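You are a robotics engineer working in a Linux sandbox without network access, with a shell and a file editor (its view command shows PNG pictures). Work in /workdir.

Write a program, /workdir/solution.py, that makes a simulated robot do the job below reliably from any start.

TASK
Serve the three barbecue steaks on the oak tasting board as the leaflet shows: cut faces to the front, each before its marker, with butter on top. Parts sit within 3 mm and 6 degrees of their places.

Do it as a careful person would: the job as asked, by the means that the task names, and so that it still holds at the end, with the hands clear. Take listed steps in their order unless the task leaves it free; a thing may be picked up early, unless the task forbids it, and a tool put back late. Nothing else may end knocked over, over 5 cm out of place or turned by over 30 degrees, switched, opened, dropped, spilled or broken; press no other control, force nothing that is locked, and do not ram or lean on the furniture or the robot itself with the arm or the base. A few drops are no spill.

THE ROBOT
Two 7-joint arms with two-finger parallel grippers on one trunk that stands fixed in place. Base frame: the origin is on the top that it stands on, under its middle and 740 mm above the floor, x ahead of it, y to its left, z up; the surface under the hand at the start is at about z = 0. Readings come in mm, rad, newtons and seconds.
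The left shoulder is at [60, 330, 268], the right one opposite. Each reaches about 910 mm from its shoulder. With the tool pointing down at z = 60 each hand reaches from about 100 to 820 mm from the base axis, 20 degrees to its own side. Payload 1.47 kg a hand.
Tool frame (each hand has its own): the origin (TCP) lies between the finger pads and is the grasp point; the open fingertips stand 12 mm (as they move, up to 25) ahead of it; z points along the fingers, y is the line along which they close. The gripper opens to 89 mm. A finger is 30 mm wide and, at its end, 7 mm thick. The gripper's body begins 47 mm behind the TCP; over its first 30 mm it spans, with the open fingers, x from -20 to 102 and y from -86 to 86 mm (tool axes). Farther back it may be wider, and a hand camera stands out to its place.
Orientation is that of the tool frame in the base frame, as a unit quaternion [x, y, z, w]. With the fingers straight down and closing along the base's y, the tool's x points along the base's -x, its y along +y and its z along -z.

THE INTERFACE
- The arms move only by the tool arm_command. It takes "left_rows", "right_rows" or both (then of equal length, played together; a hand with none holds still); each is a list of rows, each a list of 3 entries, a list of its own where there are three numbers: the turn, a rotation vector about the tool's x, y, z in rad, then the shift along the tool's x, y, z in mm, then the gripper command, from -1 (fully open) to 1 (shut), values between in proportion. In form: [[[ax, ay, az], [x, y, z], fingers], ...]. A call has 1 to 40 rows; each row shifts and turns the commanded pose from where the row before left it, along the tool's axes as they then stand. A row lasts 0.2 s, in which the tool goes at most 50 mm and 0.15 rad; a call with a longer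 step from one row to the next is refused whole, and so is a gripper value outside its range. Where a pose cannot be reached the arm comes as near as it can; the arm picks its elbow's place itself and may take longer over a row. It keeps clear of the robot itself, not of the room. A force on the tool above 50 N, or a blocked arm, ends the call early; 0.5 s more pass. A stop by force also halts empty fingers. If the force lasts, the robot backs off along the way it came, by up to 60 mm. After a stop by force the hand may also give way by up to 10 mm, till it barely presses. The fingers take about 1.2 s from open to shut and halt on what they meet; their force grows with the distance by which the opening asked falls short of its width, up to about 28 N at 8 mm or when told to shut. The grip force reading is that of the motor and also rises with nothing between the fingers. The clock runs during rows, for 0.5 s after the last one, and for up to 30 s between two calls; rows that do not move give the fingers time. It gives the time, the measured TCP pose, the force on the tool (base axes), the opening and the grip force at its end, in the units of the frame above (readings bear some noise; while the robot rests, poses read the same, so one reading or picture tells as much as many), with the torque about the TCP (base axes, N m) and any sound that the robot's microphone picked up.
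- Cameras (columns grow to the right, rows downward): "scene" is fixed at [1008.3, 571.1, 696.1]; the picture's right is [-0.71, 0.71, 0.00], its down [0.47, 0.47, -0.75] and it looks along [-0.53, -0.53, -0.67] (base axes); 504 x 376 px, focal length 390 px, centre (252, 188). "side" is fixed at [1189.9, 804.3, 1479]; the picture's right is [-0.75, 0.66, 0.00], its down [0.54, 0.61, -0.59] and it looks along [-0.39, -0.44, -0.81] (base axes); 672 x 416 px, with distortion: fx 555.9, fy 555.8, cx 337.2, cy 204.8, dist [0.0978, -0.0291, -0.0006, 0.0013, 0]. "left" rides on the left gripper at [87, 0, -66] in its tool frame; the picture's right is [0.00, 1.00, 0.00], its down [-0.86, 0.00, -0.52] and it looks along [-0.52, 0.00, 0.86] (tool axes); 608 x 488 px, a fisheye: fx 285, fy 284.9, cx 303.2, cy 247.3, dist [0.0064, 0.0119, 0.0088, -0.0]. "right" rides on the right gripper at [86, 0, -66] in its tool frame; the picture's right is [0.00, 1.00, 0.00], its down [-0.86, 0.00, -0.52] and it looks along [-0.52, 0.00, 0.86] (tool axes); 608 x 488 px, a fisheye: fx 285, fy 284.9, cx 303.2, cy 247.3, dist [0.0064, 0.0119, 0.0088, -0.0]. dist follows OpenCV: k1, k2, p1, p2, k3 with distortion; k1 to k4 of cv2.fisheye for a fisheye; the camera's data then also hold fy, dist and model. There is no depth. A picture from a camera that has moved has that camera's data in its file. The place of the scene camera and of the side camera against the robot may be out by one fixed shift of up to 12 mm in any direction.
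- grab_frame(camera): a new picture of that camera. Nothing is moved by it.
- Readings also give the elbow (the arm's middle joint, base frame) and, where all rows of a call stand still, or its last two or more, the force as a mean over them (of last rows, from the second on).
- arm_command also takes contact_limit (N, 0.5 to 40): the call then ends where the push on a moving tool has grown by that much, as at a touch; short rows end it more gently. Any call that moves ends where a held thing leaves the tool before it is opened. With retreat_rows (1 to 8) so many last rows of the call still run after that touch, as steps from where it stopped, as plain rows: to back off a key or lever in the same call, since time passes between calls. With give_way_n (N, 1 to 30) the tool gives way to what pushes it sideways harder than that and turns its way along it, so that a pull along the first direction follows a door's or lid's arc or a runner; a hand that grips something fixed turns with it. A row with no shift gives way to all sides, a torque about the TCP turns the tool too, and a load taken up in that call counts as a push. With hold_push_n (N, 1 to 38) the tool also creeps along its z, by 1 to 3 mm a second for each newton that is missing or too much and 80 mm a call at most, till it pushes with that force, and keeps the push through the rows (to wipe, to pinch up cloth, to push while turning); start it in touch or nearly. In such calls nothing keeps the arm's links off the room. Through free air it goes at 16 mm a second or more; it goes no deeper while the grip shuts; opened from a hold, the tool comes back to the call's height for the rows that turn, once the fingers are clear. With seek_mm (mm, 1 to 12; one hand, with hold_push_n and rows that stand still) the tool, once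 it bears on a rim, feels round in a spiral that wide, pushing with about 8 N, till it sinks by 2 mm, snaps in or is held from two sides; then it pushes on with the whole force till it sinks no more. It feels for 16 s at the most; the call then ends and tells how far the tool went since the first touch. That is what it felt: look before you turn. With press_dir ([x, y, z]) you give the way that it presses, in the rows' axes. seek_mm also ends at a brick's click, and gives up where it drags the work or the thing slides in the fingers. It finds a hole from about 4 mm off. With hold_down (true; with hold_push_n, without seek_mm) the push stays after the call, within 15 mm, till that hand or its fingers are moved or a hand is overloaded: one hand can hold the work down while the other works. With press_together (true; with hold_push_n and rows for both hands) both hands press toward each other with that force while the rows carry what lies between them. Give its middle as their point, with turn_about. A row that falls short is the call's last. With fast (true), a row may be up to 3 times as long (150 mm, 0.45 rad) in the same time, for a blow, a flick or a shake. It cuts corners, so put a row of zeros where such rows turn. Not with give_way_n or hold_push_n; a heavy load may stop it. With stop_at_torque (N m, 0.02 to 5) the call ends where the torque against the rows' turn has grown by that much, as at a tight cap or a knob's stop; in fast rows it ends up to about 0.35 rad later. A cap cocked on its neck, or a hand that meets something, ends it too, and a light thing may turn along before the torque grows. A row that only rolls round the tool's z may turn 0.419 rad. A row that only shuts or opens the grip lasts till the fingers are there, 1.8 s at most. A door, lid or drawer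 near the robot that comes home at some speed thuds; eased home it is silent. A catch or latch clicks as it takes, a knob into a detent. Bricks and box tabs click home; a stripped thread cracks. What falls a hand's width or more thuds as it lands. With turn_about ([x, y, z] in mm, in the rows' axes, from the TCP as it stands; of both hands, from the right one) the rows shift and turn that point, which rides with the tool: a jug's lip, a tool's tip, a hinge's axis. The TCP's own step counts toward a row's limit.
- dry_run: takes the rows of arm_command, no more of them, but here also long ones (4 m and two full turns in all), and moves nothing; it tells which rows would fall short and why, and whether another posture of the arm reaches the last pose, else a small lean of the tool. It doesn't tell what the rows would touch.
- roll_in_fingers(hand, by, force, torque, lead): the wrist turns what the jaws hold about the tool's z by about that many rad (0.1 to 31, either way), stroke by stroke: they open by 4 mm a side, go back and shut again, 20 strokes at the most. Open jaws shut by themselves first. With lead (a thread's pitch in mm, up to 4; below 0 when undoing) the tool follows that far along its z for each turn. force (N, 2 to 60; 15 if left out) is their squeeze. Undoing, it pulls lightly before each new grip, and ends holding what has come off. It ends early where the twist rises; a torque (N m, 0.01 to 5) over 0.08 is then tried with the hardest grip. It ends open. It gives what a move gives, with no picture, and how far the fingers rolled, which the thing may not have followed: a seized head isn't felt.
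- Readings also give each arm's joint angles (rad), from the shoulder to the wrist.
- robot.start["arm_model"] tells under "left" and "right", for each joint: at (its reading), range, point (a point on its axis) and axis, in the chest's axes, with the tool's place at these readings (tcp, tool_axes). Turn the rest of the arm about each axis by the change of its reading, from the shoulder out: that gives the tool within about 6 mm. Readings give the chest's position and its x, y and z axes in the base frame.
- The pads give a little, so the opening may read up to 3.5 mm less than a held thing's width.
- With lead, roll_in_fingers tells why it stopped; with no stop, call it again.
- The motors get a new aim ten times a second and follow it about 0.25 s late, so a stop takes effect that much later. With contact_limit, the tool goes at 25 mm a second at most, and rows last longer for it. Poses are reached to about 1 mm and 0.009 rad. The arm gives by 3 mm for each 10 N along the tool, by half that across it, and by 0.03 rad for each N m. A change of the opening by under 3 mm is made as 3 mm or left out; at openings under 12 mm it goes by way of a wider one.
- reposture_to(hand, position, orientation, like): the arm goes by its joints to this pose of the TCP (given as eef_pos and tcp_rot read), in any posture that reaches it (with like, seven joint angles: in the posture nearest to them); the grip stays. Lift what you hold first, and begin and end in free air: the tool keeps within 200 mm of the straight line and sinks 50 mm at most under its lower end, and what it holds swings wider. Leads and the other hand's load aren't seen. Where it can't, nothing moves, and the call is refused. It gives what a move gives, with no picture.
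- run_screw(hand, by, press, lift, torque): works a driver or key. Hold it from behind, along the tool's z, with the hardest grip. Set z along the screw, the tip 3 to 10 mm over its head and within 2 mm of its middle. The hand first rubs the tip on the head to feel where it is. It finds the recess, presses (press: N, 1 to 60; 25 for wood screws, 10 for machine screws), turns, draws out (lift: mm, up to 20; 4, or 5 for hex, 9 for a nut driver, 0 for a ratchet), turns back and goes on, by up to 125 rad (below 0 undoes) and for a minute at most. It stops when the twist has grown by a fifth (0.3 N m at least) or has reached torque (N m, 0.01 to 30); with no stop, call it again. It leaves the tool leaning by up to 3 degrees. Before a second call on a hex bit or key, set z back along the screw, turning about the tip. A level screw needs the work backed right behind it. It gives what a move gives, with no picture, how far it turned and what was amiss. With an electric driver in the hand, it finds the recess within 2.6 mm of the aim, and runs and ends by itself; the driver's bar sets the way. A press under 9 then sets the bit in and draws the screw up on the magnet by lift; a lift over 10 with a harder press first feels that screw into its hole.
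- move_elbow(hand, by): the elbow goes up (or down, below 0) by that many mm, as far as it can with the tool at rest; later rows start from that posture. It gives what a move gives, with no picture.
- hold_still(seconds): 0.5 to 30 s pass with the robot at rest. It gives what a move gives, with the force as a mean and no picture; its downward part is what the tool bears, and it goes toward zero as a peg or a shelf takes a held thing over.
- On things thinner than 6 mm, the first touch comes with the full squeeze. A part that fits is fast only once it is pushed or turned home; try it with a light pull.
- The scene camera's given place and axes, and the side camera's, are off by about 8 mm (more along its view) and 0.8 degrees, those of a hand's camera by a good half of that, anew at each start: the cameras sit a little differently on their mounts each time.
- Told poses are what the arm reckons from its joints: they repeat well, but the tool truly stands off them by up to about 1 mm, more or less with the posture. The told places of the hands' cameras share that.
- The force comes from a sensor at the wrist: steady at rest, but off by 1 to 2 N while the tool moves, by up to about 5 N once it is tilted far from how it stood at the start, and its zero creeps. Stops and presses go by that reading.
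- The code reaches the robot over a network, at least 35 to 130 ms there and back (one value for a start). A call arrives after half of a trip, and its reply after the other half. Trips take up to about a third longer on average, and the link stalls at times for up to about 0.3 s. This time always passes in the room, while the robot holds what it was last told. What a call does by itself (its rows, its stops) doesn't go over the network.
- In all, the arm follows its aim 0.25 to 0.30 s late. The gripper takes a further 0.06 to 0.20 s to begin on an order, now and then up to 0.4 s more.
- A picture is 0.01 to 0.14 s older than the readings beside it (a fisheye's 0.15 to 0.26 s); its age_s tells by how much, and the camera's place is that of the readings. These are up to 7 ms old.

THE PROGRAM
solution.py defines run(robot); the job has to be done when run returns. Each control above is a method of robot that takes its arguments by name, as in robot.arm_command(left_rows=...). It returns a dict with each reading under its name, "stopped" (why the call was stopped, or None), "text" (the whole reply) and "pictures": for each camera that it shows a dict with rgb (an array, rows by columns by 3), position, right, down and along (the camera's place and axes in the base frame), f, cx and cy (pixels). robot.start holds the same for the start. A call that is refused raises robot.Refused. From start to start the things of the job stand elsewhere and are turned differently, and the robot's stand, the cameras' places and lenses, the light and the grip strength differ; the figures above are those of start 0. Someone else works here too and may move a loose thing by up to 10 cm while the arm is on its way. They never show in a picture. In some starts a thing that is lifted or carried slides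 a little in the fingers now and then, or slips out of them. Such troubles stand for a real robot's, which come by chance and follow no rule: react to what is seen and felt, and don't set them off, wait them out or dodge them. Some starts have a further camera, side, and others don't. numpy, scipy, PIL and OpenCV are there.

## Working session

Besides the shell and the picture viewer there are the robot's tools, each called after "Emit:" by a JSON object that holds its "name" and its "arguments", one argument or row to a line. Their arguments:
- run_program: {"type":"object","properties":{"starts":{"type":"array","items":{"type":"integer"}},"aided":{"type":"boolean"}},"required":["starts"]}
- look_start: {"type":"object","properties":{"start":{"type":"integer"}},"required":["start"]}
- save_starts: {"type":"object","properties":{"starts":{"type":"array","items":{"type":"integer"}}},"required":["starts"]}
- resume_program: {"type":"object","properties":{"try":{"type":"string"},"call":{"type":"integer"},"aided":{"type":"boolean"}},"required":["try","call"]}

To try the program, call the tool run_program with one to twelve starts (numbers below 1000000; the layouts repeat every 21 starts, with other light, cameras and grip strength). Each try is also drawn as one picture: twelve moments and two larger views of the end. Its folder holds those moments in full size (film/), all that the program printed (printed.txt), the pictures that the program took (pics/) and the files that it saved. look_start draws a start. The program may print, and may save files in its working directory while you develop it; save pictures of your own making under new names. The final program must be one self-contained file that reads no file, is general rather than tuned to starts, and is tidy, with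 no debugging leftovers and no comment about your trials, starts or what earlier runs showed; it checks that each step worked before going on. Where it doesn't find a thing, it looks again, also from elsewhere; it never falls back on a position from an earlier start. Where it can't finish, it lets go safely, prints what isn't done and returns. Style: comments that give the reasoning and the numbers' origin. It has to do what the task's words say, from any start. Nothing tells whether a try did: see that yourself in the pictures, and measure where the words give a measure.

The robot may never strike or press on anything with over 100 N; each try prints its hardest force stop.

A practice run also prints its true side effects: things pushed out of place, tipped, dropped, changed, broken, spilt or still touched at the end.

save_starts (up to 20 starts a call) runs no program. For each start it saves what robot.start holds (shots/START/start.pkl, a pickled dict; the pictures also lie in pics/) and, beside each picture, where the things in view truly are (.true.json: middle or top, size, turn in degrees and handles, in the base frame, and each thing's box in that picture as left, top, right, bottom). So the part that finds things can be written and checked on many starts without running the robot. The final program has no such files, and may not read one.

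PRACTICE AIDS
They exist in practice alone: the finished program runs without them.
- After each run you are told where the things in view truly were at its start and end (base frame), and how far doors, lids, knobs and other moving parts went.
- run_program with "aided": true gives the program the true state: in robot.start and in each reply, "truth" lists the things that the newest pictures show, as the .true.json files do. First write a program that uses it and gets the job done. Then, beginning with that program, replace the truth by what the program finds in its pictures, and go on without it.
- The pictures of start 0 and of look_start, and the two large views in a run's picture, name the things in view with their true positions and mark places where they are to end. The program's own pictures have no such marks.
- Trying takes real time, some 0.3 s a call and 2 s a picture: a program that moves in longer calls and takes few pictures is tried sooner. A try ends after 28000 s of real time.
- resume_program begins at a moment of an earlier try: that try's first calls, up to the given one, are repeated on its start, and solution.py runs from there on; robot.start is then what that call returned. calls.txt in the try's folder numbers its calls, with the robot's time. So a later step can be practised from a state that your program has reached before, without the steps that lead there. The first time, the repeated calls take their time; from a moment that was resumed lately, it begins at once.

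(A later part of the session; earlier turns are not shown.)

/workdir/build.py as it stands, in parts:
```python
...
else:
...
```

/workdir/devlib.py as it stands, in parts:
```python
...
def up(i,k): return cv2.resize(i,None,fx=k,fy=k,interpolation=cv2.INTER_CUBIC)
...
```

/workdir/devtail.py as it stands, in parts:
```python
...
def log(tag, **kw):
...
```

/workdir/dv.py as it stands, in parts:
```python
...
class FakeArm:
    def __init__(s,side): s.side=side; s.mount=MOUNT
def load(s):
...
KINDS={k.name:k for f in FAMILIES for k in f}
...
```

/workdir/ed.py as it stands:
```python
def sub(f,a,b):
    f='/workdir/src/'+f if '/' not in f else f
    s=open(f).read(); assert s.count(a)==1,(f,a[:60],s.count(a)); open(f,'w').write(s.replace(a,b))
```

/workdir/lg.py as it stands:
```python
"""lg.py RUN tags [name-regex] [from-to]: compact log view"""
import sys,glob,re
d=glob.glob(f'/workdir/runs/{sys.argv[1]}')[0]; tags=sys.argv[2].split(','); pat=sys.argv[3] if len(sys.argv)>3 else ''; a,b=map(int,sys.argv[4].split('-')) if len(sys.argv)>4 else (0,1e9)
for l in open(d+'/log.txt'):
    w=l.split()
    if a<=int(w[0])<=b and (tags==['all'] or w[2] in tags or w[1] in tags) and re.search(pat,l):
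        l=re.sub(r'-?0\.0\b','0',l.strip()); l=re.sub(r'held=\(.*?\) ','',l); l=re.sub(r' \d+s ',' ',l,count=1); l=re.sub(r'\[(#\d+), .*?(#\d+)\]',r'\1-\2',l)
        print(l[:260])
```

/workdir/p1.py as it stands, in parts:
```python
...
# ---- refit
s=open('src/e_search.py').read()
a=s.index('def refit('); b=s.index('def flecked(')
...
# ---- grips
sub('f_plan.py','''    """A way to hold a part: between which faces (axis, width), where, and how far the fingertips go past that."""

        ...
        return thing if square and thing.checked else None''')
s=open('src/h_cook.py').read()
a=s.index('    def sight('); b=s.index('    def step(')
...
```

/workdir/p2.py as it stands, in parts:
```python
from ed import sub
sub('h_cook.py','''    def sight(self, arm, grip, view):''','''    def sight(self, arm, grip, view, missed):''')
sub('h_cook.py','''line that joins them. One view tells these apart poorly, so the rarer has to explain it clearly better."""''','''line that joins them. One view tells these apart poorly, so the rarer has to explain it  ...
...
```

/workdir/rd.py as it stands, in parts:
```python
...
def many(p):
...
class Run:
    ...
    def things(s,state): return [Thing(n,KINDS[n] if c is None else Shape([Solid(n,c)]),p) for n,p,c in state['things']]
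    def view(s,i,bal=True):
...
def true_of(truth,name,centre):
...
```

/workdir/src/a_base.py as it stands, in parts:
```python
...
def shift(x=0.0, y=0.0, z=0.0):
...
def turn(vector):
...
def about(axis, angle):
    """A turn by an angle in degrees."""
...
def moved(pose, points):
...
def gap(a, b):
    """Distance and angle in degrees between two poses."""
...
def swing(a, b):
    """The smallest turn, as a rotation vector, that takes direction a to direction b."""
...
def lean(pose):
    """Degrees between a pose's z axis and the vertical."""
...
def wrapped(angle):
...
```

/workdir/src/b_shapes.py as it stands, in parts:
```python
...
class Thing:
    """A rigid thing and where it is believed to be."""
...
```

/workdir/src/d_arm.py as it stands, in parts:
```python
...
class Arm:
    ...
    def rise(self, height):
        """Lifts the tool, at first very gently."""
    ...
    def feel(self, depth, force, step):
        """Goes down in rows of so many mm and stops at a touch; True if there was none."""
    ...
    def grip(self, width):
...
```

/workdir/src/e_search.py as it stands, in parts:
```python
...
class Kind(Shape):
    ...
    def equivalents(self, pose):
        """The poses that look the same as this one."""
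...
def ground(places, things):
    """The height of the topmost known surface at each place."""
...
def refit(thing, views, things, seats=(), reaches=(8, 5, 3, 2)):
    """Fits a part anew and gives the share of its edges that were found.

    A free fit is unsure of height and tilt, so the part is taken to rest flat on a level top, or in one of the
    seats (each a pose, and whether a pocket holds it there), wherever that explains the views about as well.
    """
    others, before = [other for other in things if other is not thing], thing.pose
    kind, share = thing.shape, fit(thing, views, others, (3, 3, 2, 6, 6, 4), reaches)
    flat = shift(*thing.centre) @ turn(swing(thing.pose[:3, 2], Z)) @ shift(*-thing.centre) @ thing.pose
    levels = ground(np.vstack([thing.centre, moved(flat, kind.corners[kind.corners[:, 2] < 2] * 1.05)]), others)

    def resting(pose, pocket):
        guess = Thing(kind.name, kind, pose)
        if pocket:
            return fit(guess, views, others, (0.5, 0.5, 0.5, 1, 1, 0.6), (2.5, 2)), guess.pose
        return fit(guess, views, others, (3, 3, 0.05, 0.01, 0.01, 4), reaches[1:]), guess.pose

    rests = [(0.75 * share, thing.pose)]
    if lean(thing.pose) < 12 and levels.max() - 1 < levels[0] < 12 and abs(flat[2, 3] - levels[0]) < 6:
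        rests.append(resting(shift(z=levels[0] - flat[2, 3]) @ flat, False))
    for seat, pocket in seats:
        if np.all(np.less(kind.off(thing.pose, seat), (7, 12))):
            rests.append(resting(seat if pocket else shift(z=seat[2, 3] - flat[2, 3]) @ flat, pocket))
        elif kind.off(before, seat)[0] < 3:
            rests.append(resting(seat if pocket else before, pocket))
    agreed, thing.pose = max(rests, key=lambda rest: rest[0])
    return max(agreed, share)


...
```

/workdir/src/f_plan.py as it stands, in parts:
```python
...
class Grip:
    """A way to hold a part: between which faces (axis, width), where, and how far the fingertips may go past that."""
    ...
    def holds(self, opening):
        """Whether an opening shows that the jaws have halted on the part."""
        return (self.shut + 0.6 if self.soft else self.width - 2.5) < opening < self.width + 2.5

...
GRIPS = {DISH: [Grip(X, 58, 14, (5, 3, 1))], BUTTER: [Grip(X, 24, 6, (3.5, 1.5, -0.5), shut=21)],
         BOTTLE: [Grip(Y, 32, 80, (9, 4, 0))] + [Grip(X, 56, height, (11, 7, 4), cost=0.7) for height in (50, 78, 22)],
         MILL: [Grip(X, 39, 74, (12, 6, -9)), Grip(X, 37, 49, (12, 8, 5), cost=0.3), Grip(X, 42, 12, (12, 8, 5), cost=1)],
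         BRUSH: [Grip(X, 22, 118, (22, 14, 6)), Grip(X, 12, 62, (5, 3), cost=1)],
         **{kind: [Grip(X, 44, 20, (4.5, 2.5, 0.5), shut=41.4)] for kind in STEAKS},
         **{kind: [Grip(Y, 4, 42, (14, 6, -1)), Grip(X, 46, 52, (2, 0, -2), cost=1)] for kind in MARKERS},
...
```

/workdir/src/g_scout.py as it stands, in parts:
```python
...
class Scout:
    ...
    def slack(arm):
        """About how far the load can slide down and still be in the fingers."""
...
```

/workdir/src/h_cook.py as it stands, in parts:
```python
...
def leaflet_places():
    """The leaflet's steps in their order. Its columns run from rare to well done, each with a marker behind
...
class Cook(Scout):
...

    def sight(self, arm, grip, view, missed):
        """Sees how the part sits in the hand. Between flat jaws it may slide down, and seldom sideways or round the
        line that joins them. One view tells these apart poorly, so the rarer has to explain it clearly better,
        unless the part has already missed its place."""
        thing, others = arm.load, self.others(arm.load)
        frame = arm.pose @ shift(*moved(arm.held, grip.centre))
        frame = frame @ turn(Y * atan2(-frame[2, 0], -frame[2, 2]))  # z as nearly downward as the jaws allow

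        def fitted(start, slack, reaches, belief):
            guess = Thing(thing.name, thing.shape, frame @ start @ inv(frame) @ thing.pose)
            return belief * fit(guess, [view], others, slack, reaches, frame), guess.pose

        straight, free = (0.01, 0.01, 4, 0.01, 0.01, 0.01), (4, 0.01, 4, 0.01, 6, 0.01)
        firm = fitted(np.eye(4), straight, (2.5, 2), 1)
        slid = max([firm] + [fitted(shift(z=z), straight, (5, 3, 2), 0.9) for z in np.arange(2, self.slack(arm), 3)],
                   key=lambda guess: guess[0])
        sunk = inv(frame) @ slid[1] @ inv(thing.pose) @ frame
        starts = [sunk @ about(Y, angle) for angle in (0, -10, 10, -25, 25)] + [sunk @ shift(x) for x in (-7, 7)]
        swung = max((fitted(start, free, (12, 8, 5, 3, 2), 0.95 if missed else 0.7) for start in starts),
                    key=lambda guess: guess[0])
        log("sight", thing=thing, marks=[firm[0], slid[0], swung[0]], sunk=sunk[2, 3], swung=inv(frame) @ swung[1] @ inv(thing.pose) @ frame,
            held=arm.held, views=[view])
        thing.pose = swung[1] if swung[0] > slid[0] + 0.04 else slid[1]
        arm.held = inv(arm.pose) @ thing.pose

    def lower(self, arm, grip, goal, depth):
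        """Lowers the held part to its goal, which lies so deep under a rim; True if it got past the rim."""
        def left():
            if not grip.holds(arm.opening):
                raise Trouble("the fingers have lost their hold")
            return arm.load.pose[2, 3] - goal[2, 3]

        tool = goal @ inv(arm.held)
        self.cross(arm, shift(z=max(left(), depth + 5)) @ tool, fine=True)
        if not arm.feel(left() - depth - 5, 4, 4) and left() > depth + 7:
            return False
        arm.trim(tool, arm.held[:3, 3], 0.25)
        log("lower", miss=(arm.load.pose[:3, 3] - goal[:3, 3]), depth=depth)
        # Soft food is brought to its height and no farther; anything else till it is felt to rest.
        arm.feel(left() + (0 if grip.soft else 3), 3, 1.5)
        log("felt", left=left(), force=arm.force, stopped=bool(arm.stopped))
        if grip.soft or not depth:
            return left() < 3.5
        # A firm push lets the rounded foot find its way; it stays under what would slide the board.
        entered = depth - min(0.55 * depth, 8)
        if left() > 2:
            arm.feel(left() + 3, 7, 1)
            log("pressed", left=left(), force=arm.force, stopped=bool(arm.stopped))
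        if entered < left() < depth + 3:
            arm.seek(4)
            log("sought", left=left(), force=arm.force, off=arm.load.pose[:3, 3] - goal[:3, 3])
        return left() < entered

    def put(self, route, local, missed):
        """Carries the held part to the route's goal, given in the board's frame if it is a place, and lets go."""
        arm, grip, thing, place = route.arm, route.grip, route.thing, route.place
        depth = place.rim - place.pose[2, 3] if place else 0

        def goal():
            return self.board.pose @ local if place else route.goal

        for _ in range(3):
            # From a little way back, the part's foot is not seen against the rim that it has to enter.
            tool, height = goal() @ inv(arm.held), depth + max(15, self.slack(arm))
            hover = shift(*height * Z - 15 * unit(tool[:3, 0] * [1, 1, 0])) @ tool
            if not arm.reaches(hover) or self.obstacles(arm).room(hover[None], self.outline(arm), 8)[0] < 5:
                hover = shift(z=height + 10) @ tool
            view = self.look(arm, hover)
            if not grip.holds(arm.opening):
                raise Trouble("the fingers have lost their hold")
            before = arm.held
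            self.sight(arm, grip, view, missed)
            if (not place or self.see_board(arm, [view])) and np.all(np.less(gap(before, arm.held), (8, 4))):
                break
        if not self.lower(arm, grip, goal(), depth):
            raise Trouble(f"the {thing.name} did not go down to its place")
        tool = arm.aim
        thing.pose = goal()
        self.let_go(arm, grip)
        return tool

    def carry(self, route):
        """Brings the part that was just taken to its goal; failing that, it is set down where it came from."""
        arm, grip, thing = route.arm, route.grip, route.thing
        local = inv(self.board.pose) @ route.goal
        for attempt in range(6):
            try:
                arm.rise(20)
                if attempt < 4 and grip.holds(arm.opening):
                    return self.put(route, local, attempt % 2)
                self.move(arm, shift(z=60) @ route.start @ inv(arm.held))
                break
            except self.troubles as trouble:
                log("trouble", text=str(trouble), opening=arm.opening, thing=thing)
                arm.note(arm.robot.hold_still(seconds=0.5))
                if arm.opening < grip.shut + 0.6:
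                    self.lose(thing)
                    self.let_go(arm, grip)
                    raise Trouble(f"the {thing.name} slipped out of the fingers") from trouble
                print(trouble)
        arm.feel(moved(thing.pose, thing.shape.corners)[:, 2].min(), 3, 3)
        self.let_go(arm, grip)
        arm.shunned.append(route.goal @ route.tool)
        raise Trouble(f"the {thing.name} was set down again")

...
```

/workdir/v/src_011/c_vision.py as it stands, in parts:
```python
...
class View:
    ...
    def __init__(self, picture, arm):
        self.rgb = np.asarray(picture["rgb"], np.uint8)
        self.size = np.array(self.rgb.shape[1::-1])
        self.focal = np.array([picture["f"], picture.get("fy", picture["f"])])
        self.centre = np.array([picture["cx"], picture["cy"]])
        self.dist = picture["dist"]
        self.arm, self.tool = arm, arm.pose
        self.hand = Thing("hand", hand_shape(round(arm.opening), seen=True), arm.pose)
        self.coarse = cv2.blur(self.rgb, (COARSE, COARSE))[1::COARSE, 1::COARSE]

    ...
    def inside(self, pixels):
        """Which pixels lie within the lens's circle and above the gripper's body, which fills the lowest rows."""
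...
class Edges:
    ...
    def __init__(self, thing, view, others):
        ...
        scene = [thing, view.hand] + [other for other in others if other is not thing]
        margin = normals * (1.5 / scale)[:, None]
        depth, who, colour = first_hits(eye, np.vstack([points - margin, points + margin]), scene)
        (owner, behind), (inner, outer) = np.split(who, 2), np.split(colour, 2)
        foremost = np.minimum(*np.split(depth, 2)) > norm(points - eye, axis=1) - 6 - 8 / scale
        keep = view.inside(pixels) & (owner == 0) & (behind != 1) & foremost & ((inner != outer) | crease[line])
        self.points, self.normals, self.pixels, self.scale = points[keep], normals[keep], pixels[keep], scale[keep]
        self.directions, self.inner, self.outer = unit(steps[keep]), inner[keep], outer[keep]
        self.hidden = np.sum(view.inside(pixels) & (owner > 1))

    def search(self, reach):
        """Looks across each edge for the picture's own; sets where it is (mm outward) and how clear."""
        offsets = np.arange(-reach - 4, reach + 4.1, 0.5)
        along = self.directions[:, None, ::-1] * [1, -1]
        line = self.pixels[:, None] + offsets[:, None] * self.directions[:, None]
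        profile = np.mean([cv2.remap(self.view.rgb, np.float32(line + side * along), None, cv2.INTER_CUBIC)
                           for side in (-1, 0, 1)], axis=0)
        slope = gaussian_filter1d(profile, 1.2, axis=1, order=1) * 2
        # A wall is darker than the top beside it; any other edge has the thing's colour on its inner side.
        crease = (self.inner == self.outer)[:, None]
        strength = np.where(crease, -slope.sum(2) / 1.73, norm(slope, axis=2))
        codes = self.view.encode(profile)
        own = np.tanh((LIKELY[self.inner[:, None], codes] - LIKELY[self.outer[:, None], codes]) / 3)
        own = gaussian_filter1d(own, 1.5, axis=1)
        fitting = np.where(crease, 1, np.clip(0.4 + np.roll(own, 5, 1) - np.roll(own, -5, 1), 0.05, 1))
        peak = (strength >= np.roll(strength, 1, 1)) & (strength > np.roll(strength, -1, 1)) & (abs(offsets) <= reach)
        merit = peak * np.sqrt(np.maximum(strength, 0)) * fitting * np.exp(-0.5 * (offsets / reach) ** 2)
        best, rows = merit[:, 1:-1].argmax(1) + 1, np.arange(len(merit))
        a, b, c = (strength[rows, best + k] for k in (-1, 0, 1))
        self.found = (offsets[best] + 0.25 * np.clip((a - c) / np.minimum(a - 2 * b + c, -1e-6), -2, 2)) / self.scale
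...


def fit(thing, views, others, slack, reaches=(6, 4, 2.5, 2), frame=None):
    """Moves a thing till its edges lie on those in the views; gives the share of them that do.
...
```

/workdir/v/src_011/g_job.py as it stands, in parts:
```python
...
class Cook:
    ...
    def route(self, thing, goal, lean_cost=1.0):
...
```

View /workdir/v/b2.png

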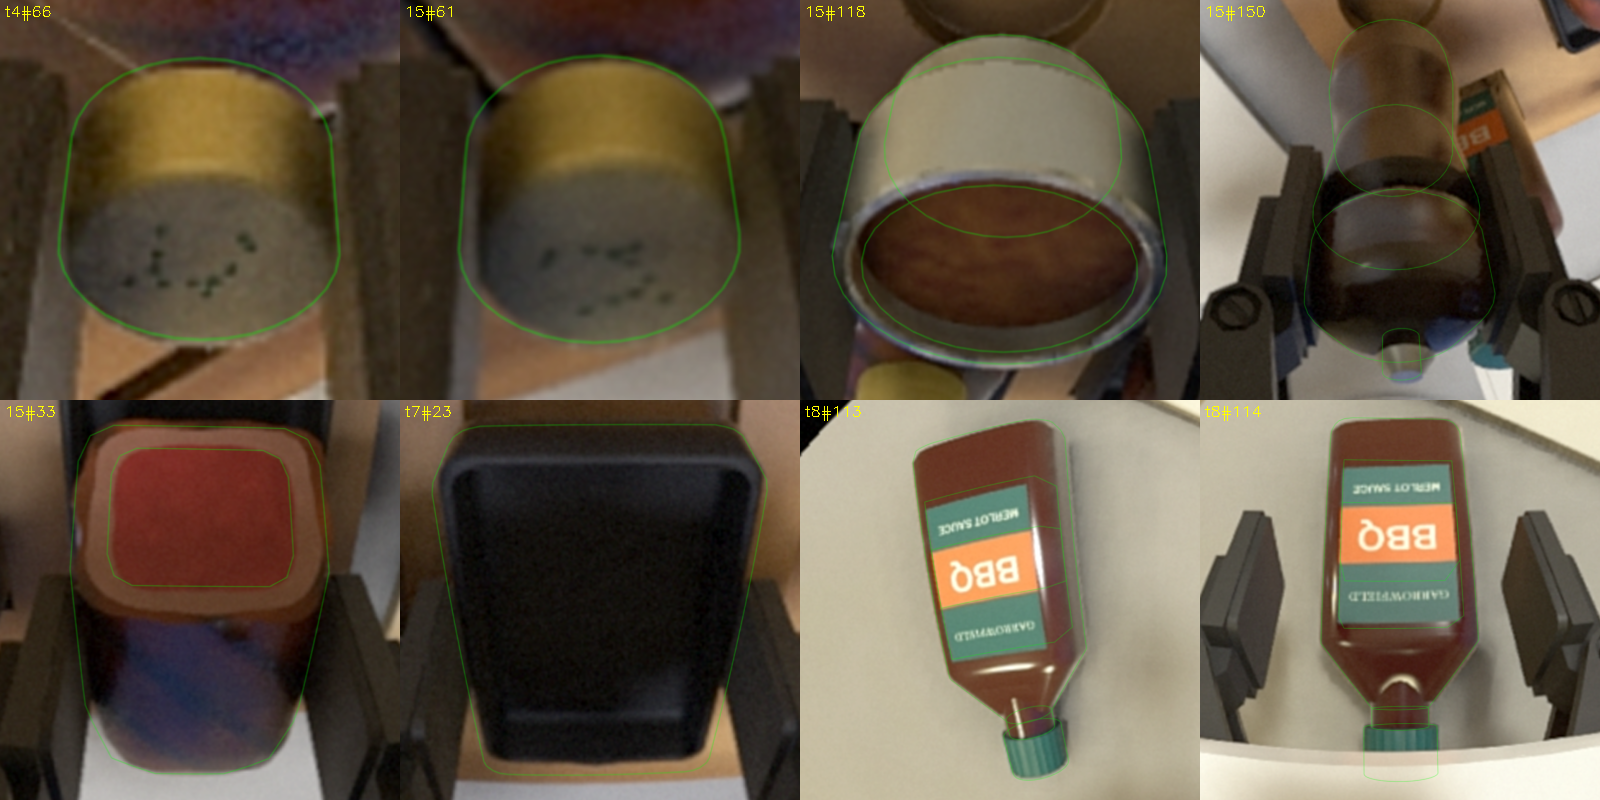

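```bash
cd /workdir && cat > p3.py <<'EOF'
from ed import sub
sub('c_vision.py','''        self.arm, self.tool = arm, arm.pose
''','''        self.arm, self.tool, self.loaded = arm, arm.pose, bool(arm.load)
''')
sub('c_vision.py','''        # A wall is darker than the top beside it; any other edge has the thing's colour on its inner side.
        crease = (self.inner == self.outer)[:, None]
        strength = np.where(crease, -slope.sum(2) / 1.73, norm(slope, axis=2))''','''        # A wall is darker than the top beside it, unless that is in the hand's shadow; any other edge has the
        # thing's colour on its inner side.
        crease = (self.inner == self.outer)[:, None]
        strength = np.where(crease & (not self.shaded), -slope.sum(2) / 1.73, norm(slope, axis=2))''')
sub('c_vision.py','''        self.hidden = np.sum(view.inside(pixels) & (owner > 1))
''','''        self.hidden = np.sum(view.inside(pixels) & (owner > 1))
        self.shaded = view.loaded and not shape.rims
''')
sub('e_search.py','''    flat = shift(*thing.centre) @ turn(swing(thing.pose[:3, 2], Z)) @ shift(*-thing.centre) @ thing.pose
    levels = ground(np.vstack([thing.centre, moved(flat, kind.corners[kind.corners[:, 2] < 2] * 1.05)]), others)
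''','''    up = max((same[:3, :3] @ attitude[2, :3] for same in kind.equivalents(thing.pose) for attitude in kind.attitudes),
             key=lambda direction: direction[2])
    flat = shift(*thing.centre) @ turn(swing(up, Z)) @ shift(*-thing.centre) @ thing.pose
    corners = moved(flat, (kind.corners - kind.middle) * 1.05 + kind.middle)
    foot = moved(flat, kind.corners)[:, 2].min()
    levels = ground(np.vstack([thing.centre, corners[corners[:, 2] < foot + 2]]), others)
''')
sub('e_search.py','''    if lean(thing.pose) < 12 and levels.max() - 1 < levels[0] < 12 and abs(flat[2, 3] - levels[0]) < 6:
        rests.append(resting(shift(z=levels[0] - flat[2, 3]) @ flat, False))''','''    if up[2] > cos(radians(12)) and levels.max() - 1 < levels[0] < 12 and abs(foot - levels[0]) < 6:
        rests.append(resting(shift(z=levels[0] - foot) @ flat, False))''')
sub('f_plan.py','Grip(X, 39, 74,','Grip(X, 38, 74,')
sub('f_plan.py','''self.width - 2.5) < opening < self.width + 2.5''','''self.width - 2.5) < opening < self.width + 3''')
s=open('src/h_cook.py').read()
a=s.index('    def sight('); b=s.index('    def lower(')
s=s[:a]+'''    def sight(self, arm, grip, view, sideways):
        """Sees how far the part has slid along the jaws. It slides downward, so it can only be off sideways if it
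        was turned over or pushed meanwhile; one view tells that less surely, and it has to fit clearly better."""
        thing, others = arm.load, self.others(arm.load)
        frame = arm.pose @ shift(*moved(arm.held, grip.centre))
        frame = frame @ turn(Y * atan2(-frame[2, 0], -frame[2, 2]))  # z as nearly downward as the jaws allow

        def fitted(x, z, play, reaches, belief):
            guess = Thing(thing.name, thing.shape, frame @ shift(x, 0, z) @ inv(frame) @ thing.pose)
            return belief * fit(guess, [view], others, (play, 0.01, 4, 0.01, 0.01, 0.01), reaches, frame), guess.pose

        guesses = [fitted(0, 0, 0.01, (2.5, 2), 1)]
        guesses += [fitted(0, z, 0.01, (5, 3, 2), 0.9) for z in np.arange(2, self.slack(arm), 3)]
        if sideways:
            guesses += [fitted(x, z, 4, (8, 5, 3, 2), 0.75) for x in range(-12, 13, 6) for z in (0, 6, 12)]
        best = int(np.argmax([share for share, _ in guesses]))
        log("sight", thing=thing, marks=[guesses[0][0], guesses[best][0]], slid=(inv(frame) @ guesses[best][1] @ inv(thing.pose) @ frame)[:3, 3],
            sideways=sideways, held=arm.held, views=[view])
        thing.pose = guesses[best][1]
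        arm.held = inv(arm.pose) @ thing.pose

'''+s[b:]
open('src/h_cook.py','w').write(s)
sub('h_cook.py','self.sight(arm, grip, view, missed)','self.sight(arm, grip, view, missed or lean(route.goal @ inv(route.start)) > 45)')
sub('h_cook.py','np.all(np.less(gap(before, arm.held), (8, 4)))','gap(before, arm.held)[0] < 8')
sub('h_cook.py','''        for attempt in range(6):
            try:
                arm.rise(20)
                if attempt < 4 and grip.holds(arm.opening):
                    return self.put(route, local, attempt % 2)''','''        for attempt in range(5):
            try:
                arm.rise(20)
                if attempt < 3 and grip.holds(arm.opening):
                    return self.put(route, local, attempt == 2)''')
EOF
python p3.py; sed -i 's/def __init__(s,side): s.side=side; s.mount=MOUNT/def __init__(s,side): s.side=side; s.mount=MOUNT; s.load=None/' dv.py
cat > t37.py <<'EOF'
# replays logged sights through the present code; prints those with a slide or an error
from rd import *
import rd
L=[]; rd.log=lambda tag,**kw: L.append(kw)
class Ck(Cook):
    def __init__(s,T): s.things=T
for rn in sys.argv[2:]:
    R=Run(rn); M={}
    for e in R.E:
        if e['tag']!='sight': continue
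        n,pose=e['thing']; k=KINDS[n]; T=R.things(e['state']); me=min([t for t in T if t.name==n],key=lambda t:norm(t.pose[:3,3]-pose[:3,3])); v=R.view(e['views'][0]); v.loaded=True
        a=v.arm; a.load=me; a.held=e['held']; me.pose=pose; Ck(T).sight(a,GRIPS[k][0],v,int(sys.argv[1])); l=L[-1]; t=true_of(e['truth'],n,me.centre)
        if t is not None and abs(t['tilt']-lean(pose))>6: continue
        err=None if t is None else ((np.array(t['centre'])-me.centre)@a.pose[:3,:3]).round(1); M.setdefault(n.split()[-1],[]).append(l['marks'][1])
        if norm(l['slid'])>2.5 or t is not None and norm(err)>2.2: print(rn[-3:],e['call'],n[:9],np.round(l['marks'],2),l['slid'][::2].round(1),'err',err)
    print({n:round(float(np.median(m)),2) for n,m in M.items()})
EOF
(python t37.py 1 015_start0 015_start2 016_start4 > /tmp/a.txt & python t37.py 1 016_start15 016_start7 016_start8 > /tmp/b.txt; wait; cat /tmp/a.txt /tmp/b.txt | tr -s ' ')
```

```text
rt0 150 dish [0.12 0.44] [-0. 5.8] err [-0.7 -0.7 1.1]
rt0 260 medium st [0.24 0.44] [0. 4.6] err [ 0.2 0. -1.2]
rt0 297 well stea [0.22 0.49] [0. 4.3] err [-0.5 0.1 -0.3]
rt0 510 rare mark [0.25 0.49] [ 3.6 16.2] err [-1.3 0.1 2. ]
{'dish': 0.52, 'steak': 0.46, 'butter': 0.47, 'marker': 0.55, 'dip': 0.42, 'bottle': 0.27, 'mill': 0.34, 'brush': 0.5}
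rt2 576 chili dip [0.55 0.55] [-0. -1.5] err [-1.4 0.4 1.7]
rt2 951 mill [0.16 0.25] [-0. 11.3] err None
{'dish': 0.55, 'steak': 0.36, 'butter': 0.45, 'marker': 0.64, 'dip': 0.47, 'bottle': 0.32, 'mill': 0.37, 'brush': 0.41}
rt4 701 bottle [0.27 0.28] [0. 8.3] err None
{'dish': 0.46, 'steak': 0.45, 'butter': 0.38, 'marker': 0.38, 'dip': 0.35, 'bottle': 0.28, 'mill': 0.38, 'brush': 0.58}
t15 221 rare stea [0.44 0.44] [-0. 0.9] err [-1.8 -0.3 1.3]
{'dish': 0.49, 'steak': 0.33, 'butter': 0.31, 'marker': 0.41, 'dip': 0.42, 'bottle': 0.26, 'mill': 0.25, 'brush': 0.26}
rt7 117 dish [0.19 0.4 ] [-0. 3.8] err [-1. 0.2 0.6]
{'dish': 0.43, 'steak': 0.44, 'butter': 0.42, 'marker': 0.44, 'dip': 0.53, 'bottle': 0.33, 'mill': 0.29, 'brush': 0.45}
rt8 81 dish [0.48 0.48] [-0. -0.7] err [ 2.1 -0.6 0.7]
rt8 334 butter [0.32 0.44] [-1.6 2.1] err [ 1.4 -0.2 -0.9]
rt8 491 chili dip [0.36 0.39] [-1.9 2. ] err [ 3. 0. -2.4]
{'dish': 0.41, 'steak': 0.36, 'butter': 0.44, 'marker': 0.36, 'dip': 0.36, 'bottle': 0.38, 'mill': 0.26, 'brush': 0.56}
```

```bash
cd /workdir && grep -n "slipped" runs/016_start7/log.txt | cut -c1-100; python lg.py 016_start7 grip,lower,felt,pressed,sought,trouble,REPLY,examine '' 135-235 | cut -c1-210 | sed 's/names=.*//; s/odds=\[[^]]*\] //'
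```

```text
28:147 260s trouble text=the dish slipped out of the fingers
135 examine thing=dish@([513.9 -328.9 9.0][0 0 -90.4]) marks=[1.13, 1.13] change=[0.70, 0.07] at=([-76.4 -311.0 11.0][-0.3 -0.4 -105.7]) views=#26-#27 
142 grip thing=dish@([513.9 -328.9 9.0][0 0 -90.4]) miss=[0.4 0.2 -0.4] opening=58.00 squeeze=22.20 force=[0.4 0.1 0.5]
144 REPLY stopped in row 8 (right hand): the held thing left the tool; the commanded pose is now the measured one []
144 trouble text=the right arm stopped in row 8 (right hand): the held thing left the tool; the commanded pose is now the measured one opening=49.50 thing=dish@([526.2 -182.8 34.7][0.3 -0.1 137.0])
147 trouble text=the dish slipped out of the fingers
186 examine thing=dish@([520.3 -258.9 9.1][0 0 -68.9]) marks=[1.19, 1.22] change=[0.85, 0.09] at=([-51.1 -246.0 9.4][-0.1 -0.1 -84.1]) views=#36-#37 
193 grip thing=dish@([520.3 -258.9 9.1][0 0 -68.9]) miss=[0.1 0.1 0.3] opening=58.00 squeeze=22.60 force=[-0.3 0.6 0.7]
207 lower miss=[0.2 -0.1 12.2] depth=7.00
208 felt left=6.11 force=[0 0.3 -2.3] stopped=True
209 pressed left=0.71 force=[0.4 0.1 -1.8] stopped=True
217 examine thing=dish@([539.0 14.3 15.7][-1.2 -0.9 15.1]) marks=[1.19] change=[1.15, 1.90] at=([38.4 12.8 15.2][-1.7 -0.8 -0.1]) views=#39-#40 
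231 examine thing=rare steak@([574.6 309.3 8.7][0 0 89.4]) marks=[1.14, 1.14] change=[0.67, 0.26] at=([150.2 288.1 6.3][-0.4 0.2 74.2]) views=#41-#42 
```

```bash
cd /workdir && cat > p4.py <<'EOF'
from ed import sub
sub('h_cook.py','arm.feel(left() + (0 if grip.soft else 3), 3, 1.5)','arm.feel(left() + (0 if grip.soft else 10), 3, 1.5)')
EOF
python p4.py; ls runs/016_start8 runs/016_start8/film | head -40; tail -n 3 runs/016_start8/calls.txt | cut -c1-200; du -sh runs; df -h . | tail -1; python build.py dev
```

```text
runs/016_start8:
calls.pkl
calls.txt
events.pkl
film
film.png
log.txt
pics
printed.txt
solution.py
start.pkl
views.pkl

runs/016_start8/film:
00_0s.png
01_41s.png
02_92s.png
03_168s.png
04_232s.png
05_323s.png
06_500s.png
07_690s.png
08_852s.png
09_996s.png
10_1256s.png
11_1452s.png
878 1449.1 s reposture_to
879 1450.2 s reposture_to
880 1452.4 s arm_command
2.2G	runs
/dev/vda        252G  3.7G   78G   5% /
1925 lines
```

Emit:
{"name": "run_program", "arguments": {
  "starts": [2,5,6,12,17,20],
  "aided": true
}}

```text
start 2: the program ran to its end; ended at 1185 s after 771 calls; force stops 0; side effects: none; picture: runs/017_start2/film.png
truly, at the start (base frame, mm): oak tasting board middle [476.0, -4.0, 11.0], turned 92.0 degrees; cast iron dish middle [498.0, -438.0, 18.0], turned -109.0 degrees; rare steak middle [555.0, 320.0, 24.0], turned 93.0 degrees; herb butter round middle [484.0, 231.0, 16.0], turned -31.0 degrees; rare marker middle [424.0, -235.0, 43.0], turned 86.0 degrees; barbecue sauce dip middle [643.0, -322.0, 25.0], turned 65.0 degrees; cast iron dish middle [515.0, -322.0, 18.0], turned 86.0 degrees; medium steak middle [558.0, 408.0, 24.0], turned 152.0 degrees; herb butter round middle [621.0, 298.0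, 16.0], turned 163.0 degrees; medium marker middle [413.0, -395.0, 43.0], turned 86.0 degrees; chili flakes dip middle [634.0, -251.0, 25.0], turned 86.0 degrees; cast iron dish middle [521.0, -242.0, 18.0], turned 86.0 degrees; well done steak middle [560.0, 240.0, 24.0], turned 93.0 degrees; herb butter round middle [692.0, 330.0, 12.0], turned -46.0 degrees; well done marker middle [419.0, -315.0, 43.0], turned 86.0 degrees; horseradish dip middle [692.0, -409.0, 21.0], turned 180.0 degrees
truly, at the end (base frame, mm): oak tasting board middle [474.0, -17.0, 11.0], turned 91.0 degrees; cast iron dish middle [464.0, -139.0, 24.0], turned -89.0 degrees; rare steak middle [465.0, -139.0, 34.0], turned 91.0 degrees; herb butter round middle [459.0, -60.0, 55.0], turned -14.0 degrees; rare marker middle [392.0, -141.0, 38.0], turned 91.0 degrees; barbecue sauce dip middle [550.0, -137.0, 30.0], turned 76.0 degrees; cast iron dish middle [462.0, -59.0, 24.0], turned 91.0 degrees; medium steak middle [463.0, -60.0, 34.0], turned 91.0 degrees; herb butter round middle [460.0, -140.0, 55.0], turned 116.0 degrees; medium marker middle [387.0, -61.0, 38.0], turned -89.0 degrees; chili flakes dip middle [548.0, -57.0, 30.0], turned 107.0 degrees; cast iron dish middle [460.0, 20.0, 24.0], turned 91.0 degrees; well done steak middle [461.0, 20.0, 34.0], turned 92.0 degrees; herb butter round middle [457.0, 20.0, 55.0], turned -47.0 degrees; well done marker middle [387.0, 18.0, 38.0], turned 91.0 degrees; horseradish dip middle [547.0, 23.0, 30.0], turned -162.0 degrees
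the dish slipped out of the fingers
the well steak is not where it was
All parts are in their places.
real 860s cpu 129s sim 1185s calls 771 pics 132

start 5: the program ran to its end; ended at 1061 s after 701 calls; force stops 0; side effects: none; picture: runs/017_start5/film.png
truly, at the start (base frame, mm): oak tasting board middle [536.0, -90.0, 11.0], turned 91.0 degrees; cast iron dish middle [559.0, -546.0, 17.0], turned -16.0 degrees; rare steak middle [550.0, 220.0, 24.0], turned 90.0 degrees; herb butter round middle [664.0, 142.0, 16.0], turned 107.0 degrees; rare marker middle [423.0, -341.0, 43.0], turned 91.0 degrees; barbecue sauce dip middle [615.0, -409.0, 25.0], turned 61.0 degrees; cast iron dish middle [521.0, -420.0, 18.0], turned 91.0 degrees; medium steak middle [550.0, 300.0, 24.0], turned 90.0 degrees; herb butter round middle [660.0, 293.0, 16.0], turned 159.0 degrees; medium marker middle [425.0, -501.0, 43.0], turned 91.0 degrees; chili flakes dip middle [633.0, -338.0, 25.0], turned 91.0 degrees; cast iron dish middle [520.0, -340.0, 18.0], turned 91.0 degrees; well done steak middle [550.0, 140.0, 24.0], turned 90.0 degrees; herb butter round middle [686.0, 205.0, 12.0], turned 10.0 degrees; well done marker middle [424.0, -421.0, 43.0], turned 91.0 degrees; horseradish dip middle [673.0, -512.0, 25.0], turned -35.0 degrees
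truly, at the end (base frame, mm): oak tasting board middle [535.0, -89.0, 11.0], turned 91.0 degrees; cast iron dish middle [522.0, -51.0, 24.0], turned 91.0 degrees; rare steak middle [526.0, -211.0, 34.0], turned 91.0 degrees; herb butter round middle [520.0, -133.0, 55.0], turned 86.0 degrees; rare marker middle [449.0, -213.0, 38.0], turned -89.0 degrees; barbecue sauce dip middle [611.0, -210.0, 30.0], turned 78.0 degrees; cast iron dish middle [524.0, -132.0, 24.0], turned 91.0 degrees; medium steak middle [524.0, -131.0, 34.0], turned 91.0 degrees; herb butter round middle [521.0, -212.0, 55.0], turned 113.0 degrees; medium marker middle [451.0, -133.0, 38.0], turned -90.0 degrees; chili flakes dip middle [610.0, -129.0, 30.0], turned 110.0 degrees; cast iron dish middle [526.0, -211.0, 24.0], turned 91.0 degrees; well done steak middle [523.0, -51.0, 34.0], turned 91.0 degrees; herb butter round middle [518.0, -52.0, 55.0], turned -51.0 degrees; well done marker middle [450.0, -52.0, 38.0], turned -89.0 degrees; horseradish dip middle [609.0, -50.0, 30.0], turned 11.0 degrees
All parts are in their places.
real 822s cpu 136s sim 1061s calls 701 pics 116

start 6: the program ran to its end; ended at 1312 s after 869 calls; force stops 0; side effects: none; picture: runs/017_start6/film.png
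truly, at the start (base frame, mm): oak tasting board middle [536.0, -14.0, 11.0], turned 90.0 degrees; cast iron dish middle [499.0, -478.0, 14.0], turned 141.0 degrees; rare steak middle [550.0, 320.0, 24.0], turned 90.0 degrees; herb butter round middle [673.0, 185.0, 12.0], turned 2.0 degrees; rare marker middle [415.0, -240.0, 43.0], turned 90.0 degrees; barbecue sauce dip middle [613.0, -348.0, 25.0], turned 15.0 degrees; cast iron dish middle [512.0, -320.0, 18.0], turned 90.0 degrees; medium steak middle [550.0, 400.0, 24.0], turned 90.0 degrees; herb butter round middle [590.0, 249.0, 16.0], turned -141.0 degrees; medium marker middle [415.0, -400.0, 43.0], turned 90.0 degrees; chili flakes dip middle [625.0, -240.0, 25.0], turned 90.0 degrees; cast iron dish middle [512.0, -240.0, 18.0], turned 90.0 degrees; well done steak middle [523.0, 240.0, 24.0], turned 9.0 degrees; herb butter round middle [635.0, 372.0, 16.0], turned 118.0 degrees; well done marker middle [415.0, -320.0, 43.0], turned 90.0 degrees; horseradish dip middle [658.0, -410.0, 25.0], turned -2.0 degrees
truly, at the end (base frame, mm): oak tasting board middle [538.0, -17.0, 11.0], turned 90.0 degrees; cast iron dish middle [526.0, 21.0, 24.0], turned 90.0 degrees; rare steak middle [526.0, -139.0, 34.0], turned 90.0 degrees; herb butter round middle [521.0, 21.0, 55.0], turned -156.0 degrees; rare marker middle [453.0, -139.0, 38.0], turned 90.0 degrees; barbecue sauce dip middle [613.0, -138.0, 30.0], turned 48.0 degrees; cast iron dish middle [526.0, -139.0, 24.0], turned 90.0 degrees; medium steak middle [526.0, -59.0, 34.0], turned 90.0 degrees; herb butter round middle [521.0, -59.0, 55.0], turned -174.0 degrees; medium marker middle [450.0, -59.0, 38.0], turned -90.0 degrees; chili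 flakes dip middle [613.0, -59.0, 30.0], turned 103.0 degrees; cast iron dish middle [526.0, -59.0, 24.0], turned 90.0 degrees; well done steak middle [526.0, 21.0, 34.0], turned 90.0 degrees; herb butter round middle [522.0, -139.0, 55.0], turned 80.0 degrees; well done marker middle [452.0, 21.0, 38.0], turned 90.0 degrees; horseradish dip middle [611.0, 22.0, 30.0], turned 34.0 degrees
the rare steak is not where it was
All parts are in their places.
real 966s cpu 162s sim 1312s calls 869 pics 149

start 12: the program ran to its end; ended at 1540 s after 946 calls; force stops 0; side effects: none; picture: runs/017_start12/film.png
truly, at the start (base frame, mm): oak tasting board middle [540.0, -6.0, 11.0], turned 88.0 degrees; cast iron dish middle [492.0, -448.0, 17.0], turned -125.0 degrees; rare steak middle [550.0, 320.0, 24.0], turned 90.0 degrees; herb butter round middle [647.0, 439.0, 16.0], turned -78.0 degrees; rare marker middle [415.0, -240.0, 43.0], turned 90.0 degrees; barbecue sauce dip middle [625.0, -320.0, 25.0], turned 90.0 degrees; cast iron dish middle [512.0, -320.0, 18.0], turned 90.0 degrees; medium steak middle [550.0, 400.0, 24.0], turned 90.0 degrees; herb butter round middle [440.0, 323.0, 16.0], turned 116.0 degrees; medium marker middle [415.0, -400.0, 43.0], turned 90.0 degrees; chili flakes dip middle [597.0, -258.0, 25.0], turned -76.0 degrees; cast iron dish middle [512.0, -240.0, 18.0], turned 90.0 degrees; well done steak middle [550.0, 240.0, 24.0], turned 90.0 degrees; herb butter round middle [690.0, 297.0, 11.0], turned 80.0 degrees; well done marker middle [415.0, -320.0, 43.0], turned 90.0 degrees; horseradish dip middle [600.0, -475.0, 16.0], turned -115.0 degrees
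truly, at the end (base frame, mm): oak tasting board middle [540.0, -6.0, 11.0], turned 88.0 degrees; cast iron dish middle [526.0, -48.0, 24.0], turned -92.0 degrees; rare steak middle [524.0, -127.0, 34.0], turned 88.0 degrees; herb butter round middle [519.0, -127.0, 55.0], turned -126.0 degrees; rare marker middle [449.0, -124.0, 38.0], turned 88.0 degrees; barbecue sauce dip middle [610.0, -130.0, 30.0], turned 126.0 degrees; cast iron dish middle [524.0, -127.0, 24.0], turned 87.0 degrees; medium steak middle [526.0, -47.0, 34.0], turned 88.0 degrees; herb butter round middle [523.0, -47.0, 55.0], turned 155.0 degrees; medium marker middle [451.0, -44.0, 38.0], turned -92.0 degrees; chili flakes dip middle [613.0, -50.0, 30.0], turned -66.0 degrees; cast iron dish middle [530.0, 33.0, 24.0], turned 88.0 degrees; well done steak middle [529.0, 33.0, 34.0], turned 87.0 degrees; herb butter round middle [525.0, 34.0, 55.0], turned 77.0 degrees; well done marker middle [456.0, 36.0, 38.0], turned 88.0 degrees; horseradish dip middle [616.0, 30.0, 30.0], turned -60.0 degrees
the fingers met something on their way to the dish
the dish is not where it was
the well steak slipped out of the fingers
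the rare marker slipped out of the fingers
the bottle did not go down to its place
the bottle did not go down to its place
All parts are in their places.
real 1099s cpu 209s sim 1540s calls 946 pics 161

start 17: the program ran to its end; ended at 1188 s after 747 calls; force stops 0; side effects: none; picture: runs/017_start17/film.png
truly, at the start (base frame, mm): oak tasting board middle [531.0, -9.0, 11.0], turned 88.0 degrees; cast iron dish middle [512.0, -400.0, 18.0], turned 90.0 degrees; rare steak middle [550.0, 320.0, 24.0], turned 90.0 degrees; herb butter round middle [692.0, 195.0, 7.0], turned -87.0 degrees; rare marker middle [415.0, -240.0, 43.0], turned 90.0 degrees; barbecue sauce dip middle [625.0, -320.0, 25.0], turned 90.0 degrees; cast iron dish middle [512.0, -320.0, 18.0], turned 90.0 degrees; medium steak middle [524.0, 408.0, 24.0], turned 99.0 degrees; herb butter round middle [590.0, 383.0, 16.0], turned 96.0 degrees; medium marker middle [415.0, -400.0, 43.0], turned 90.0 degrees; chili flakes dip middle [616.0, -258.0, 25.0], turned 83.0 degrees; cast iron dish middle [485.0, -239.0, 18.0], turned 79.0 degrees; well done steak middle [550.0, 240.0, 24.0], turned 90.0 degrees; herb butter round middle [632.0, 313.0, 16.0], turned -116.0 degrees; well done marker middle [415.0, -320.0, 43.0], turned 90.0 degrees; horseradish dip middle [617.0, -469.0, 16.0], turned 50.0 degrees
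truly, at the end (base frame, mm): oak tasting board middle [531.0, -9.0, 11.0], turned 88.0 degrees; cast iron dish middle [516.0, -131.0, 24.0], turned 88.0 degrees; rare steak middle [516.0, -131.0, 34.0], turned 89.0 degrees; herb butter round middle [516.0, 29.0, 55.0], turned -92.0 degrees; rare marker middle [441.0, -128.0, 38.0], turned 88.0 degrees; barbecue sauce dip middle [602.0, -133.0, 30.0], turned 151.0 degrees; cast iron dish middle [520.0, 30.0, 24.0], turned 88.0 degrees; medium steak middle [519.0, -51.0, 34.0], turned 89.0 degrees; herb butter round middle [510.0, -131.0, 55.0], turned 54.0 degrees; medium marker middle [444.0, -48.0, 38.0], turned -92.0 degrees; chili flakes dip middle [603.0, -53.0, 30.0], turned 96.0 degrees; cast iron dish middle [518.0, -50.0, 24.0], turned 88.0 degrees; well done steak middle [519.0, 29.0, 34.0], turned 89.0 degrees; herb butter round middle [514.0, -51.0, 55.0], turned -155.0 degrees; well done marker middle [446.0, 32.0, 38.0], turned 88.0 degrees; horseradish dip middle [606.0, 26.0, 30.0], turned 87.0 degrees
the rare steak slipped out of the fingers
All parts are in their places.
real 913s cpu 197s sim 1188s calls 747 pics 129

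start 20: the program ran to its end; ended at 1091 s after 708 calls; force stops 0; side effects: none; picture: runs/017_start20/film.png
truly, at the start (base frame, mm): oak tasting board middle [512.0, -15.0, 11.0], turned -151.0 degrees; cast iron dish middle [538.0, -477.0, 14.0], turned -23.0 degrees; rare steak middle [550.0, 320.0, 24.0], turned 90.0 degrees; herb butter round middle [624.0, 187.0, 7.0], turned -40.0 degrees; rare marker middle [415.0, -240.0, 43.0], turned 90.0 degrees; barbecue sauce dip middle [625.0, -320.0, 25.0], turned 90.0 degrees; cast iron dish middle [512.0, -320.0, 18.0], turned 90.0 degrees; medium steak middle [537.0, 405.0, 24.0], turned 68.0 degrees; herb butter round middle [489.0, 306.0, 16.0], turned -180.0 degrees; medium marker middle [415.0, -400.0, 43.0], turned 90.0 degrees; chili flakes dip middle [625.0, -240.0, 25.0], turned 90.0 degrees; cast iron dish middle [512.0, -240.0, 18.0], turned 90.0 degrees; well done steak middle [550.0, 240.0, 24.0], turned 90.0 degrees; herb butter round middle [632.0, 337.0, 16.0], turned -134.0 degrees; well done marker middle [415.0, -320.0, 43.0], turned 90.0 degrees; horseradish dip middle [697.0, -334.0, 20.0], turned -98.0 degrees
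truly, at the end (base frame, mm): oak tasting board middle [512.0, -15.0, 11.0], turned -151.0 degrees; cast iron dish middle [484.0, -44.0, 24.0], turned 28.0 degrees; rare steak middle [624.0, 34.0, 34.0], turned -151.0 degrees; herb butter round middle [486.0, -49.0, 55.0], turned 15.0 degrees; rare marker middle [661.0, -33.0, 38.0], turned 29.0 degrees; barbecue sauce dip middle [583.0, 109.0, 30.0], turned 66.0 degrees; cast iron dish middle [625.0, 33.0, 24.0], turned 28.0 degrees; medium steak middle [555.0, -5.0, 34.0], turned -151.0 degrees; herb butter round middle [627.0, 29.0, 55.0], turned 172.0 degrees; medium marker middle [590.0, -68.0, 38.0], turned -151.0 degrees; chili flakes dip middle [513.0, 70.0, 30.0], turned -179.0 degrees; cast iron dish middle [554.0, -5.0, 24.0], turned 29.0 degrees; well done steak middle [485.0, -44.0, 34.0], turned -151.0 degrees; herb butter round middle [557.0, -11.0, 55.0], turned -170.0 degrees; well done marker middle [520.0, -110.0, 38.0], turned 29.0 degrees; horseradish dip middle [444.0, 31.0, 30.0], turned 6.0 degrees
All parts are in their places.
real 817s cpu 143s sim 1091s calls 708 pics 115
```

```bash
cd /workdir && cat > ck.py <<'EOF'
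"""ck.py RUN...: worst final errors against the truth (aided runs), and where the board moved"""
from rd import *
P=leaflet_places(); ZC={'dish':24,'steak':34,'butter':55,'marker':38,'dip':30}
for d in sorted(sum([glob.glob(f'runs/{a}*') for a in sys.argv[1:]],[])):
    E=many(d+'/events.pkl'); T=E[-1]['truth']; st=E[-1]['state']['things']; b=[x for x in T if 'board' in x['name']][0]
    seen=[p for n,p,c in st if n=='board'][0]; yaw=degrees(atan2(seen[1,0],seen[0,0])); B=shift(*b['centre'])@about(Z,yaw)@shift(z=-11); out={}
    for p in P[:15]:
        f=p.kind.name.split()[-1]; goal=moved(B,np.r_[p.pose[:2,3],ZC[f]]); t=true_of(T,p.kind.name,goal)
        if t is None: out[f]=(99,99); continue
        a=abs(degrees(wrapped(radians(t['yaw']-yaw)*max(p.kind.fold,1))))/max(p.kind.fold,1)*(p.kind.fold>0)
        out[f]=np.maximum(out.get(f,(0,0)),(norm(t['centre']-goal),np.hypot(a,t['tilt'])))
    mv=[]; last=None
    for e in E:
        b=[x for x in e['truth'] if 'board' in x['name']]
        if b:
            c=np.array(b[0]['centre'])
            if last is not None and norm(c-last)>1.5: mv.append(f"{e['call']}:{e['tag']}:{norm(c-last):.0f}")
            last=c
    print(d[5:],' '.join(f'{f} {v[0]:.1f}/{v[1]:.0f}' for f,v in out.items()),'board',mv)
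EOF
python ck.py 016 017; python t32.py 017_start12 2>&1 | tail -1; f() { python lg.py $1 $2 "$3" $4 | cut -c1-200 | sed 's/names=.*//; s/odds=\[[^]]*\] //; s/ at=([^)]*)//; s/; the commanded.*one//'; }; f 017_start12 trouble,REPLY,sought,pressed,find ''; f 017_start12 sight,felt,grip,examine 'bottle|felt' 790-900
```

```text
016_start15 dish 2.0/1 steak 1.3/2 butter 2.0/0 marker 1.3/3 dip 2.2/0 board []
016_start4 dish 1.3/0 steak 0.9/1 butter 1.2/0 marker 2.4/4 dip 1.2/0 board []
016_start7 dish 0.7/0 steak 1.7/1 butter 1.5/0 marker 2.2/4 dip 0.8/0 board []
016_start8 dish 0.8/0 steak 0.8/0 butter 1.4/0 marker 1.8/4 dip 0.9/0 board []
017_start12 dish 0.8/1 steak 0.8/1 butter 1.6/0 marker 1.6/5 dip 1.0/0 board []
017_start17 dish 1.6/0 steak 1.6/1 butter 1.7/0 marker 0.5/0 dip 1.7/0 board []
017_start2 dish 1.3/0 steak 0.7/1 butter 1.2/0 marker 2.0/5 dip 1.0/0 board ['91:sought:6', '207:sought:8', '519:sought:2']
017_start20 dish 0.8/1 steak 1.5/0 butter 1.2/0 marker 2.4/5 dip 1.1/0 board []
017_start5 dish 2.4/1 steak 2.4/1 butter 2.6/0 marker 2.4/5 dip 1.8/0 board []
017_start6 dish 0.7/0 steak 0.7/0 butter 0.3/0 marker 2.3/4 dip 0.9/0 board ['172:sought:4']
KeyError: 'swung'
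63 find found=[leaflet@([279.2 9.1 2.6][-0.1 -0.5 88.1]), pine tray@([530.1 -319.3 0.1][0 -0.1 90]), white tray@([529.7 320.3 0.6][0 -0.2 89.9]), dish@([512.1 -239.9 8.9][0 0 90]), dish@([512.1 -319.7
112 trouble text=the fingers met something on their way to the dish
150 trouble text=the dish is not where it was
164 find found=[dish@([486.4 -306.4 8.8][0 0 92.1])] lost=[] views=#30-#33
295 REPLY stopped in row 1 (left hand): the held thing left the tool []
295 trouble text=the left arm stopped in row 1 (left hand): the held thing left the tool opening=41.30 thing=well steak@([550.1 239.9 28.8][-0.1 0.1 89.5])
298 trouble text=the well steak slipped out of the fingers
312 find found=[well steak@([550.1 241.8 9.3][0 0 91.5])] lost=[] views=#55-#58
513 REPLY stopped in row 6 (right hand): the held thing left the tool []
513 trouble text=the right arm stopped in row 6 (right hand): the held thing left the tool opening=0.00 thing=rare marker@([430.7 -192.2 58.1][-0.5 0.1 -91.
516 trouble text=the rare marker slipped out of the fingers
531 find found=[rare marker@([416.0 -239.5 10.7][-6.4 -6.6 89.7])] lost=[] views=#92-#95
767 trouble text=the bottle did not go down to its place opening=55.90 thing=bottle@([589.6 475.5 21.4][-87.5 -23.6 23.8])
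779 trouble text=the bottle did not go down to its place opening=55.90 thing=bottle@([589.4 475.8 21.8][-87.8 -23.1 23.3])
825 pressed left=0.23 force=[-0.1 1.1 -1.2] stopped=True
915 pressed left=1.93 force=[-0.9 0.6 8.1] stopped=False
794 felt left=-4.42 force=[-0.2 0.1 -0.8] stopped=True
804 examine thing=bottle@([596.3 463.9 15.7][30 -110.1 -110.1]) marks=[0.53, 0.70] change=[13.17, 0.51] views=#136-#137 
813 examine thing=bottle@([596.4 462.8 15.6][29.9 -110.1 -110.1]) marks=[0.84, 0.84] change=[1.14, 0.09] views=#138-#139 
816 grip thing=bottle@([596.4 462.8 15.6][29.9 -110.1 -110.1]) miss=[0.2 0.1 -0.1] opening=55.90 squeeze=17.60 force=[-0.4 1.3 1.3]
820 sight thing=bottle@([458.2 121.9 51.6][-0.2 0.2 87.9]) marks=[0.33, 0.39] slid=[1.4 0 -0.4] sideways=True views=[#140]
824 felt left=12.01 force=[0.4 0.2 -1.9] stopped=True
833 examine thing=bottle@([474.4 120.4 5.7][-0.6 -0.4 87.8]) marks=[0.48] change=[0.79, 0.52] views=#141-#142 
880 felt left=-0.21 force=[0.1 0.4 1.2] stopped=True
```

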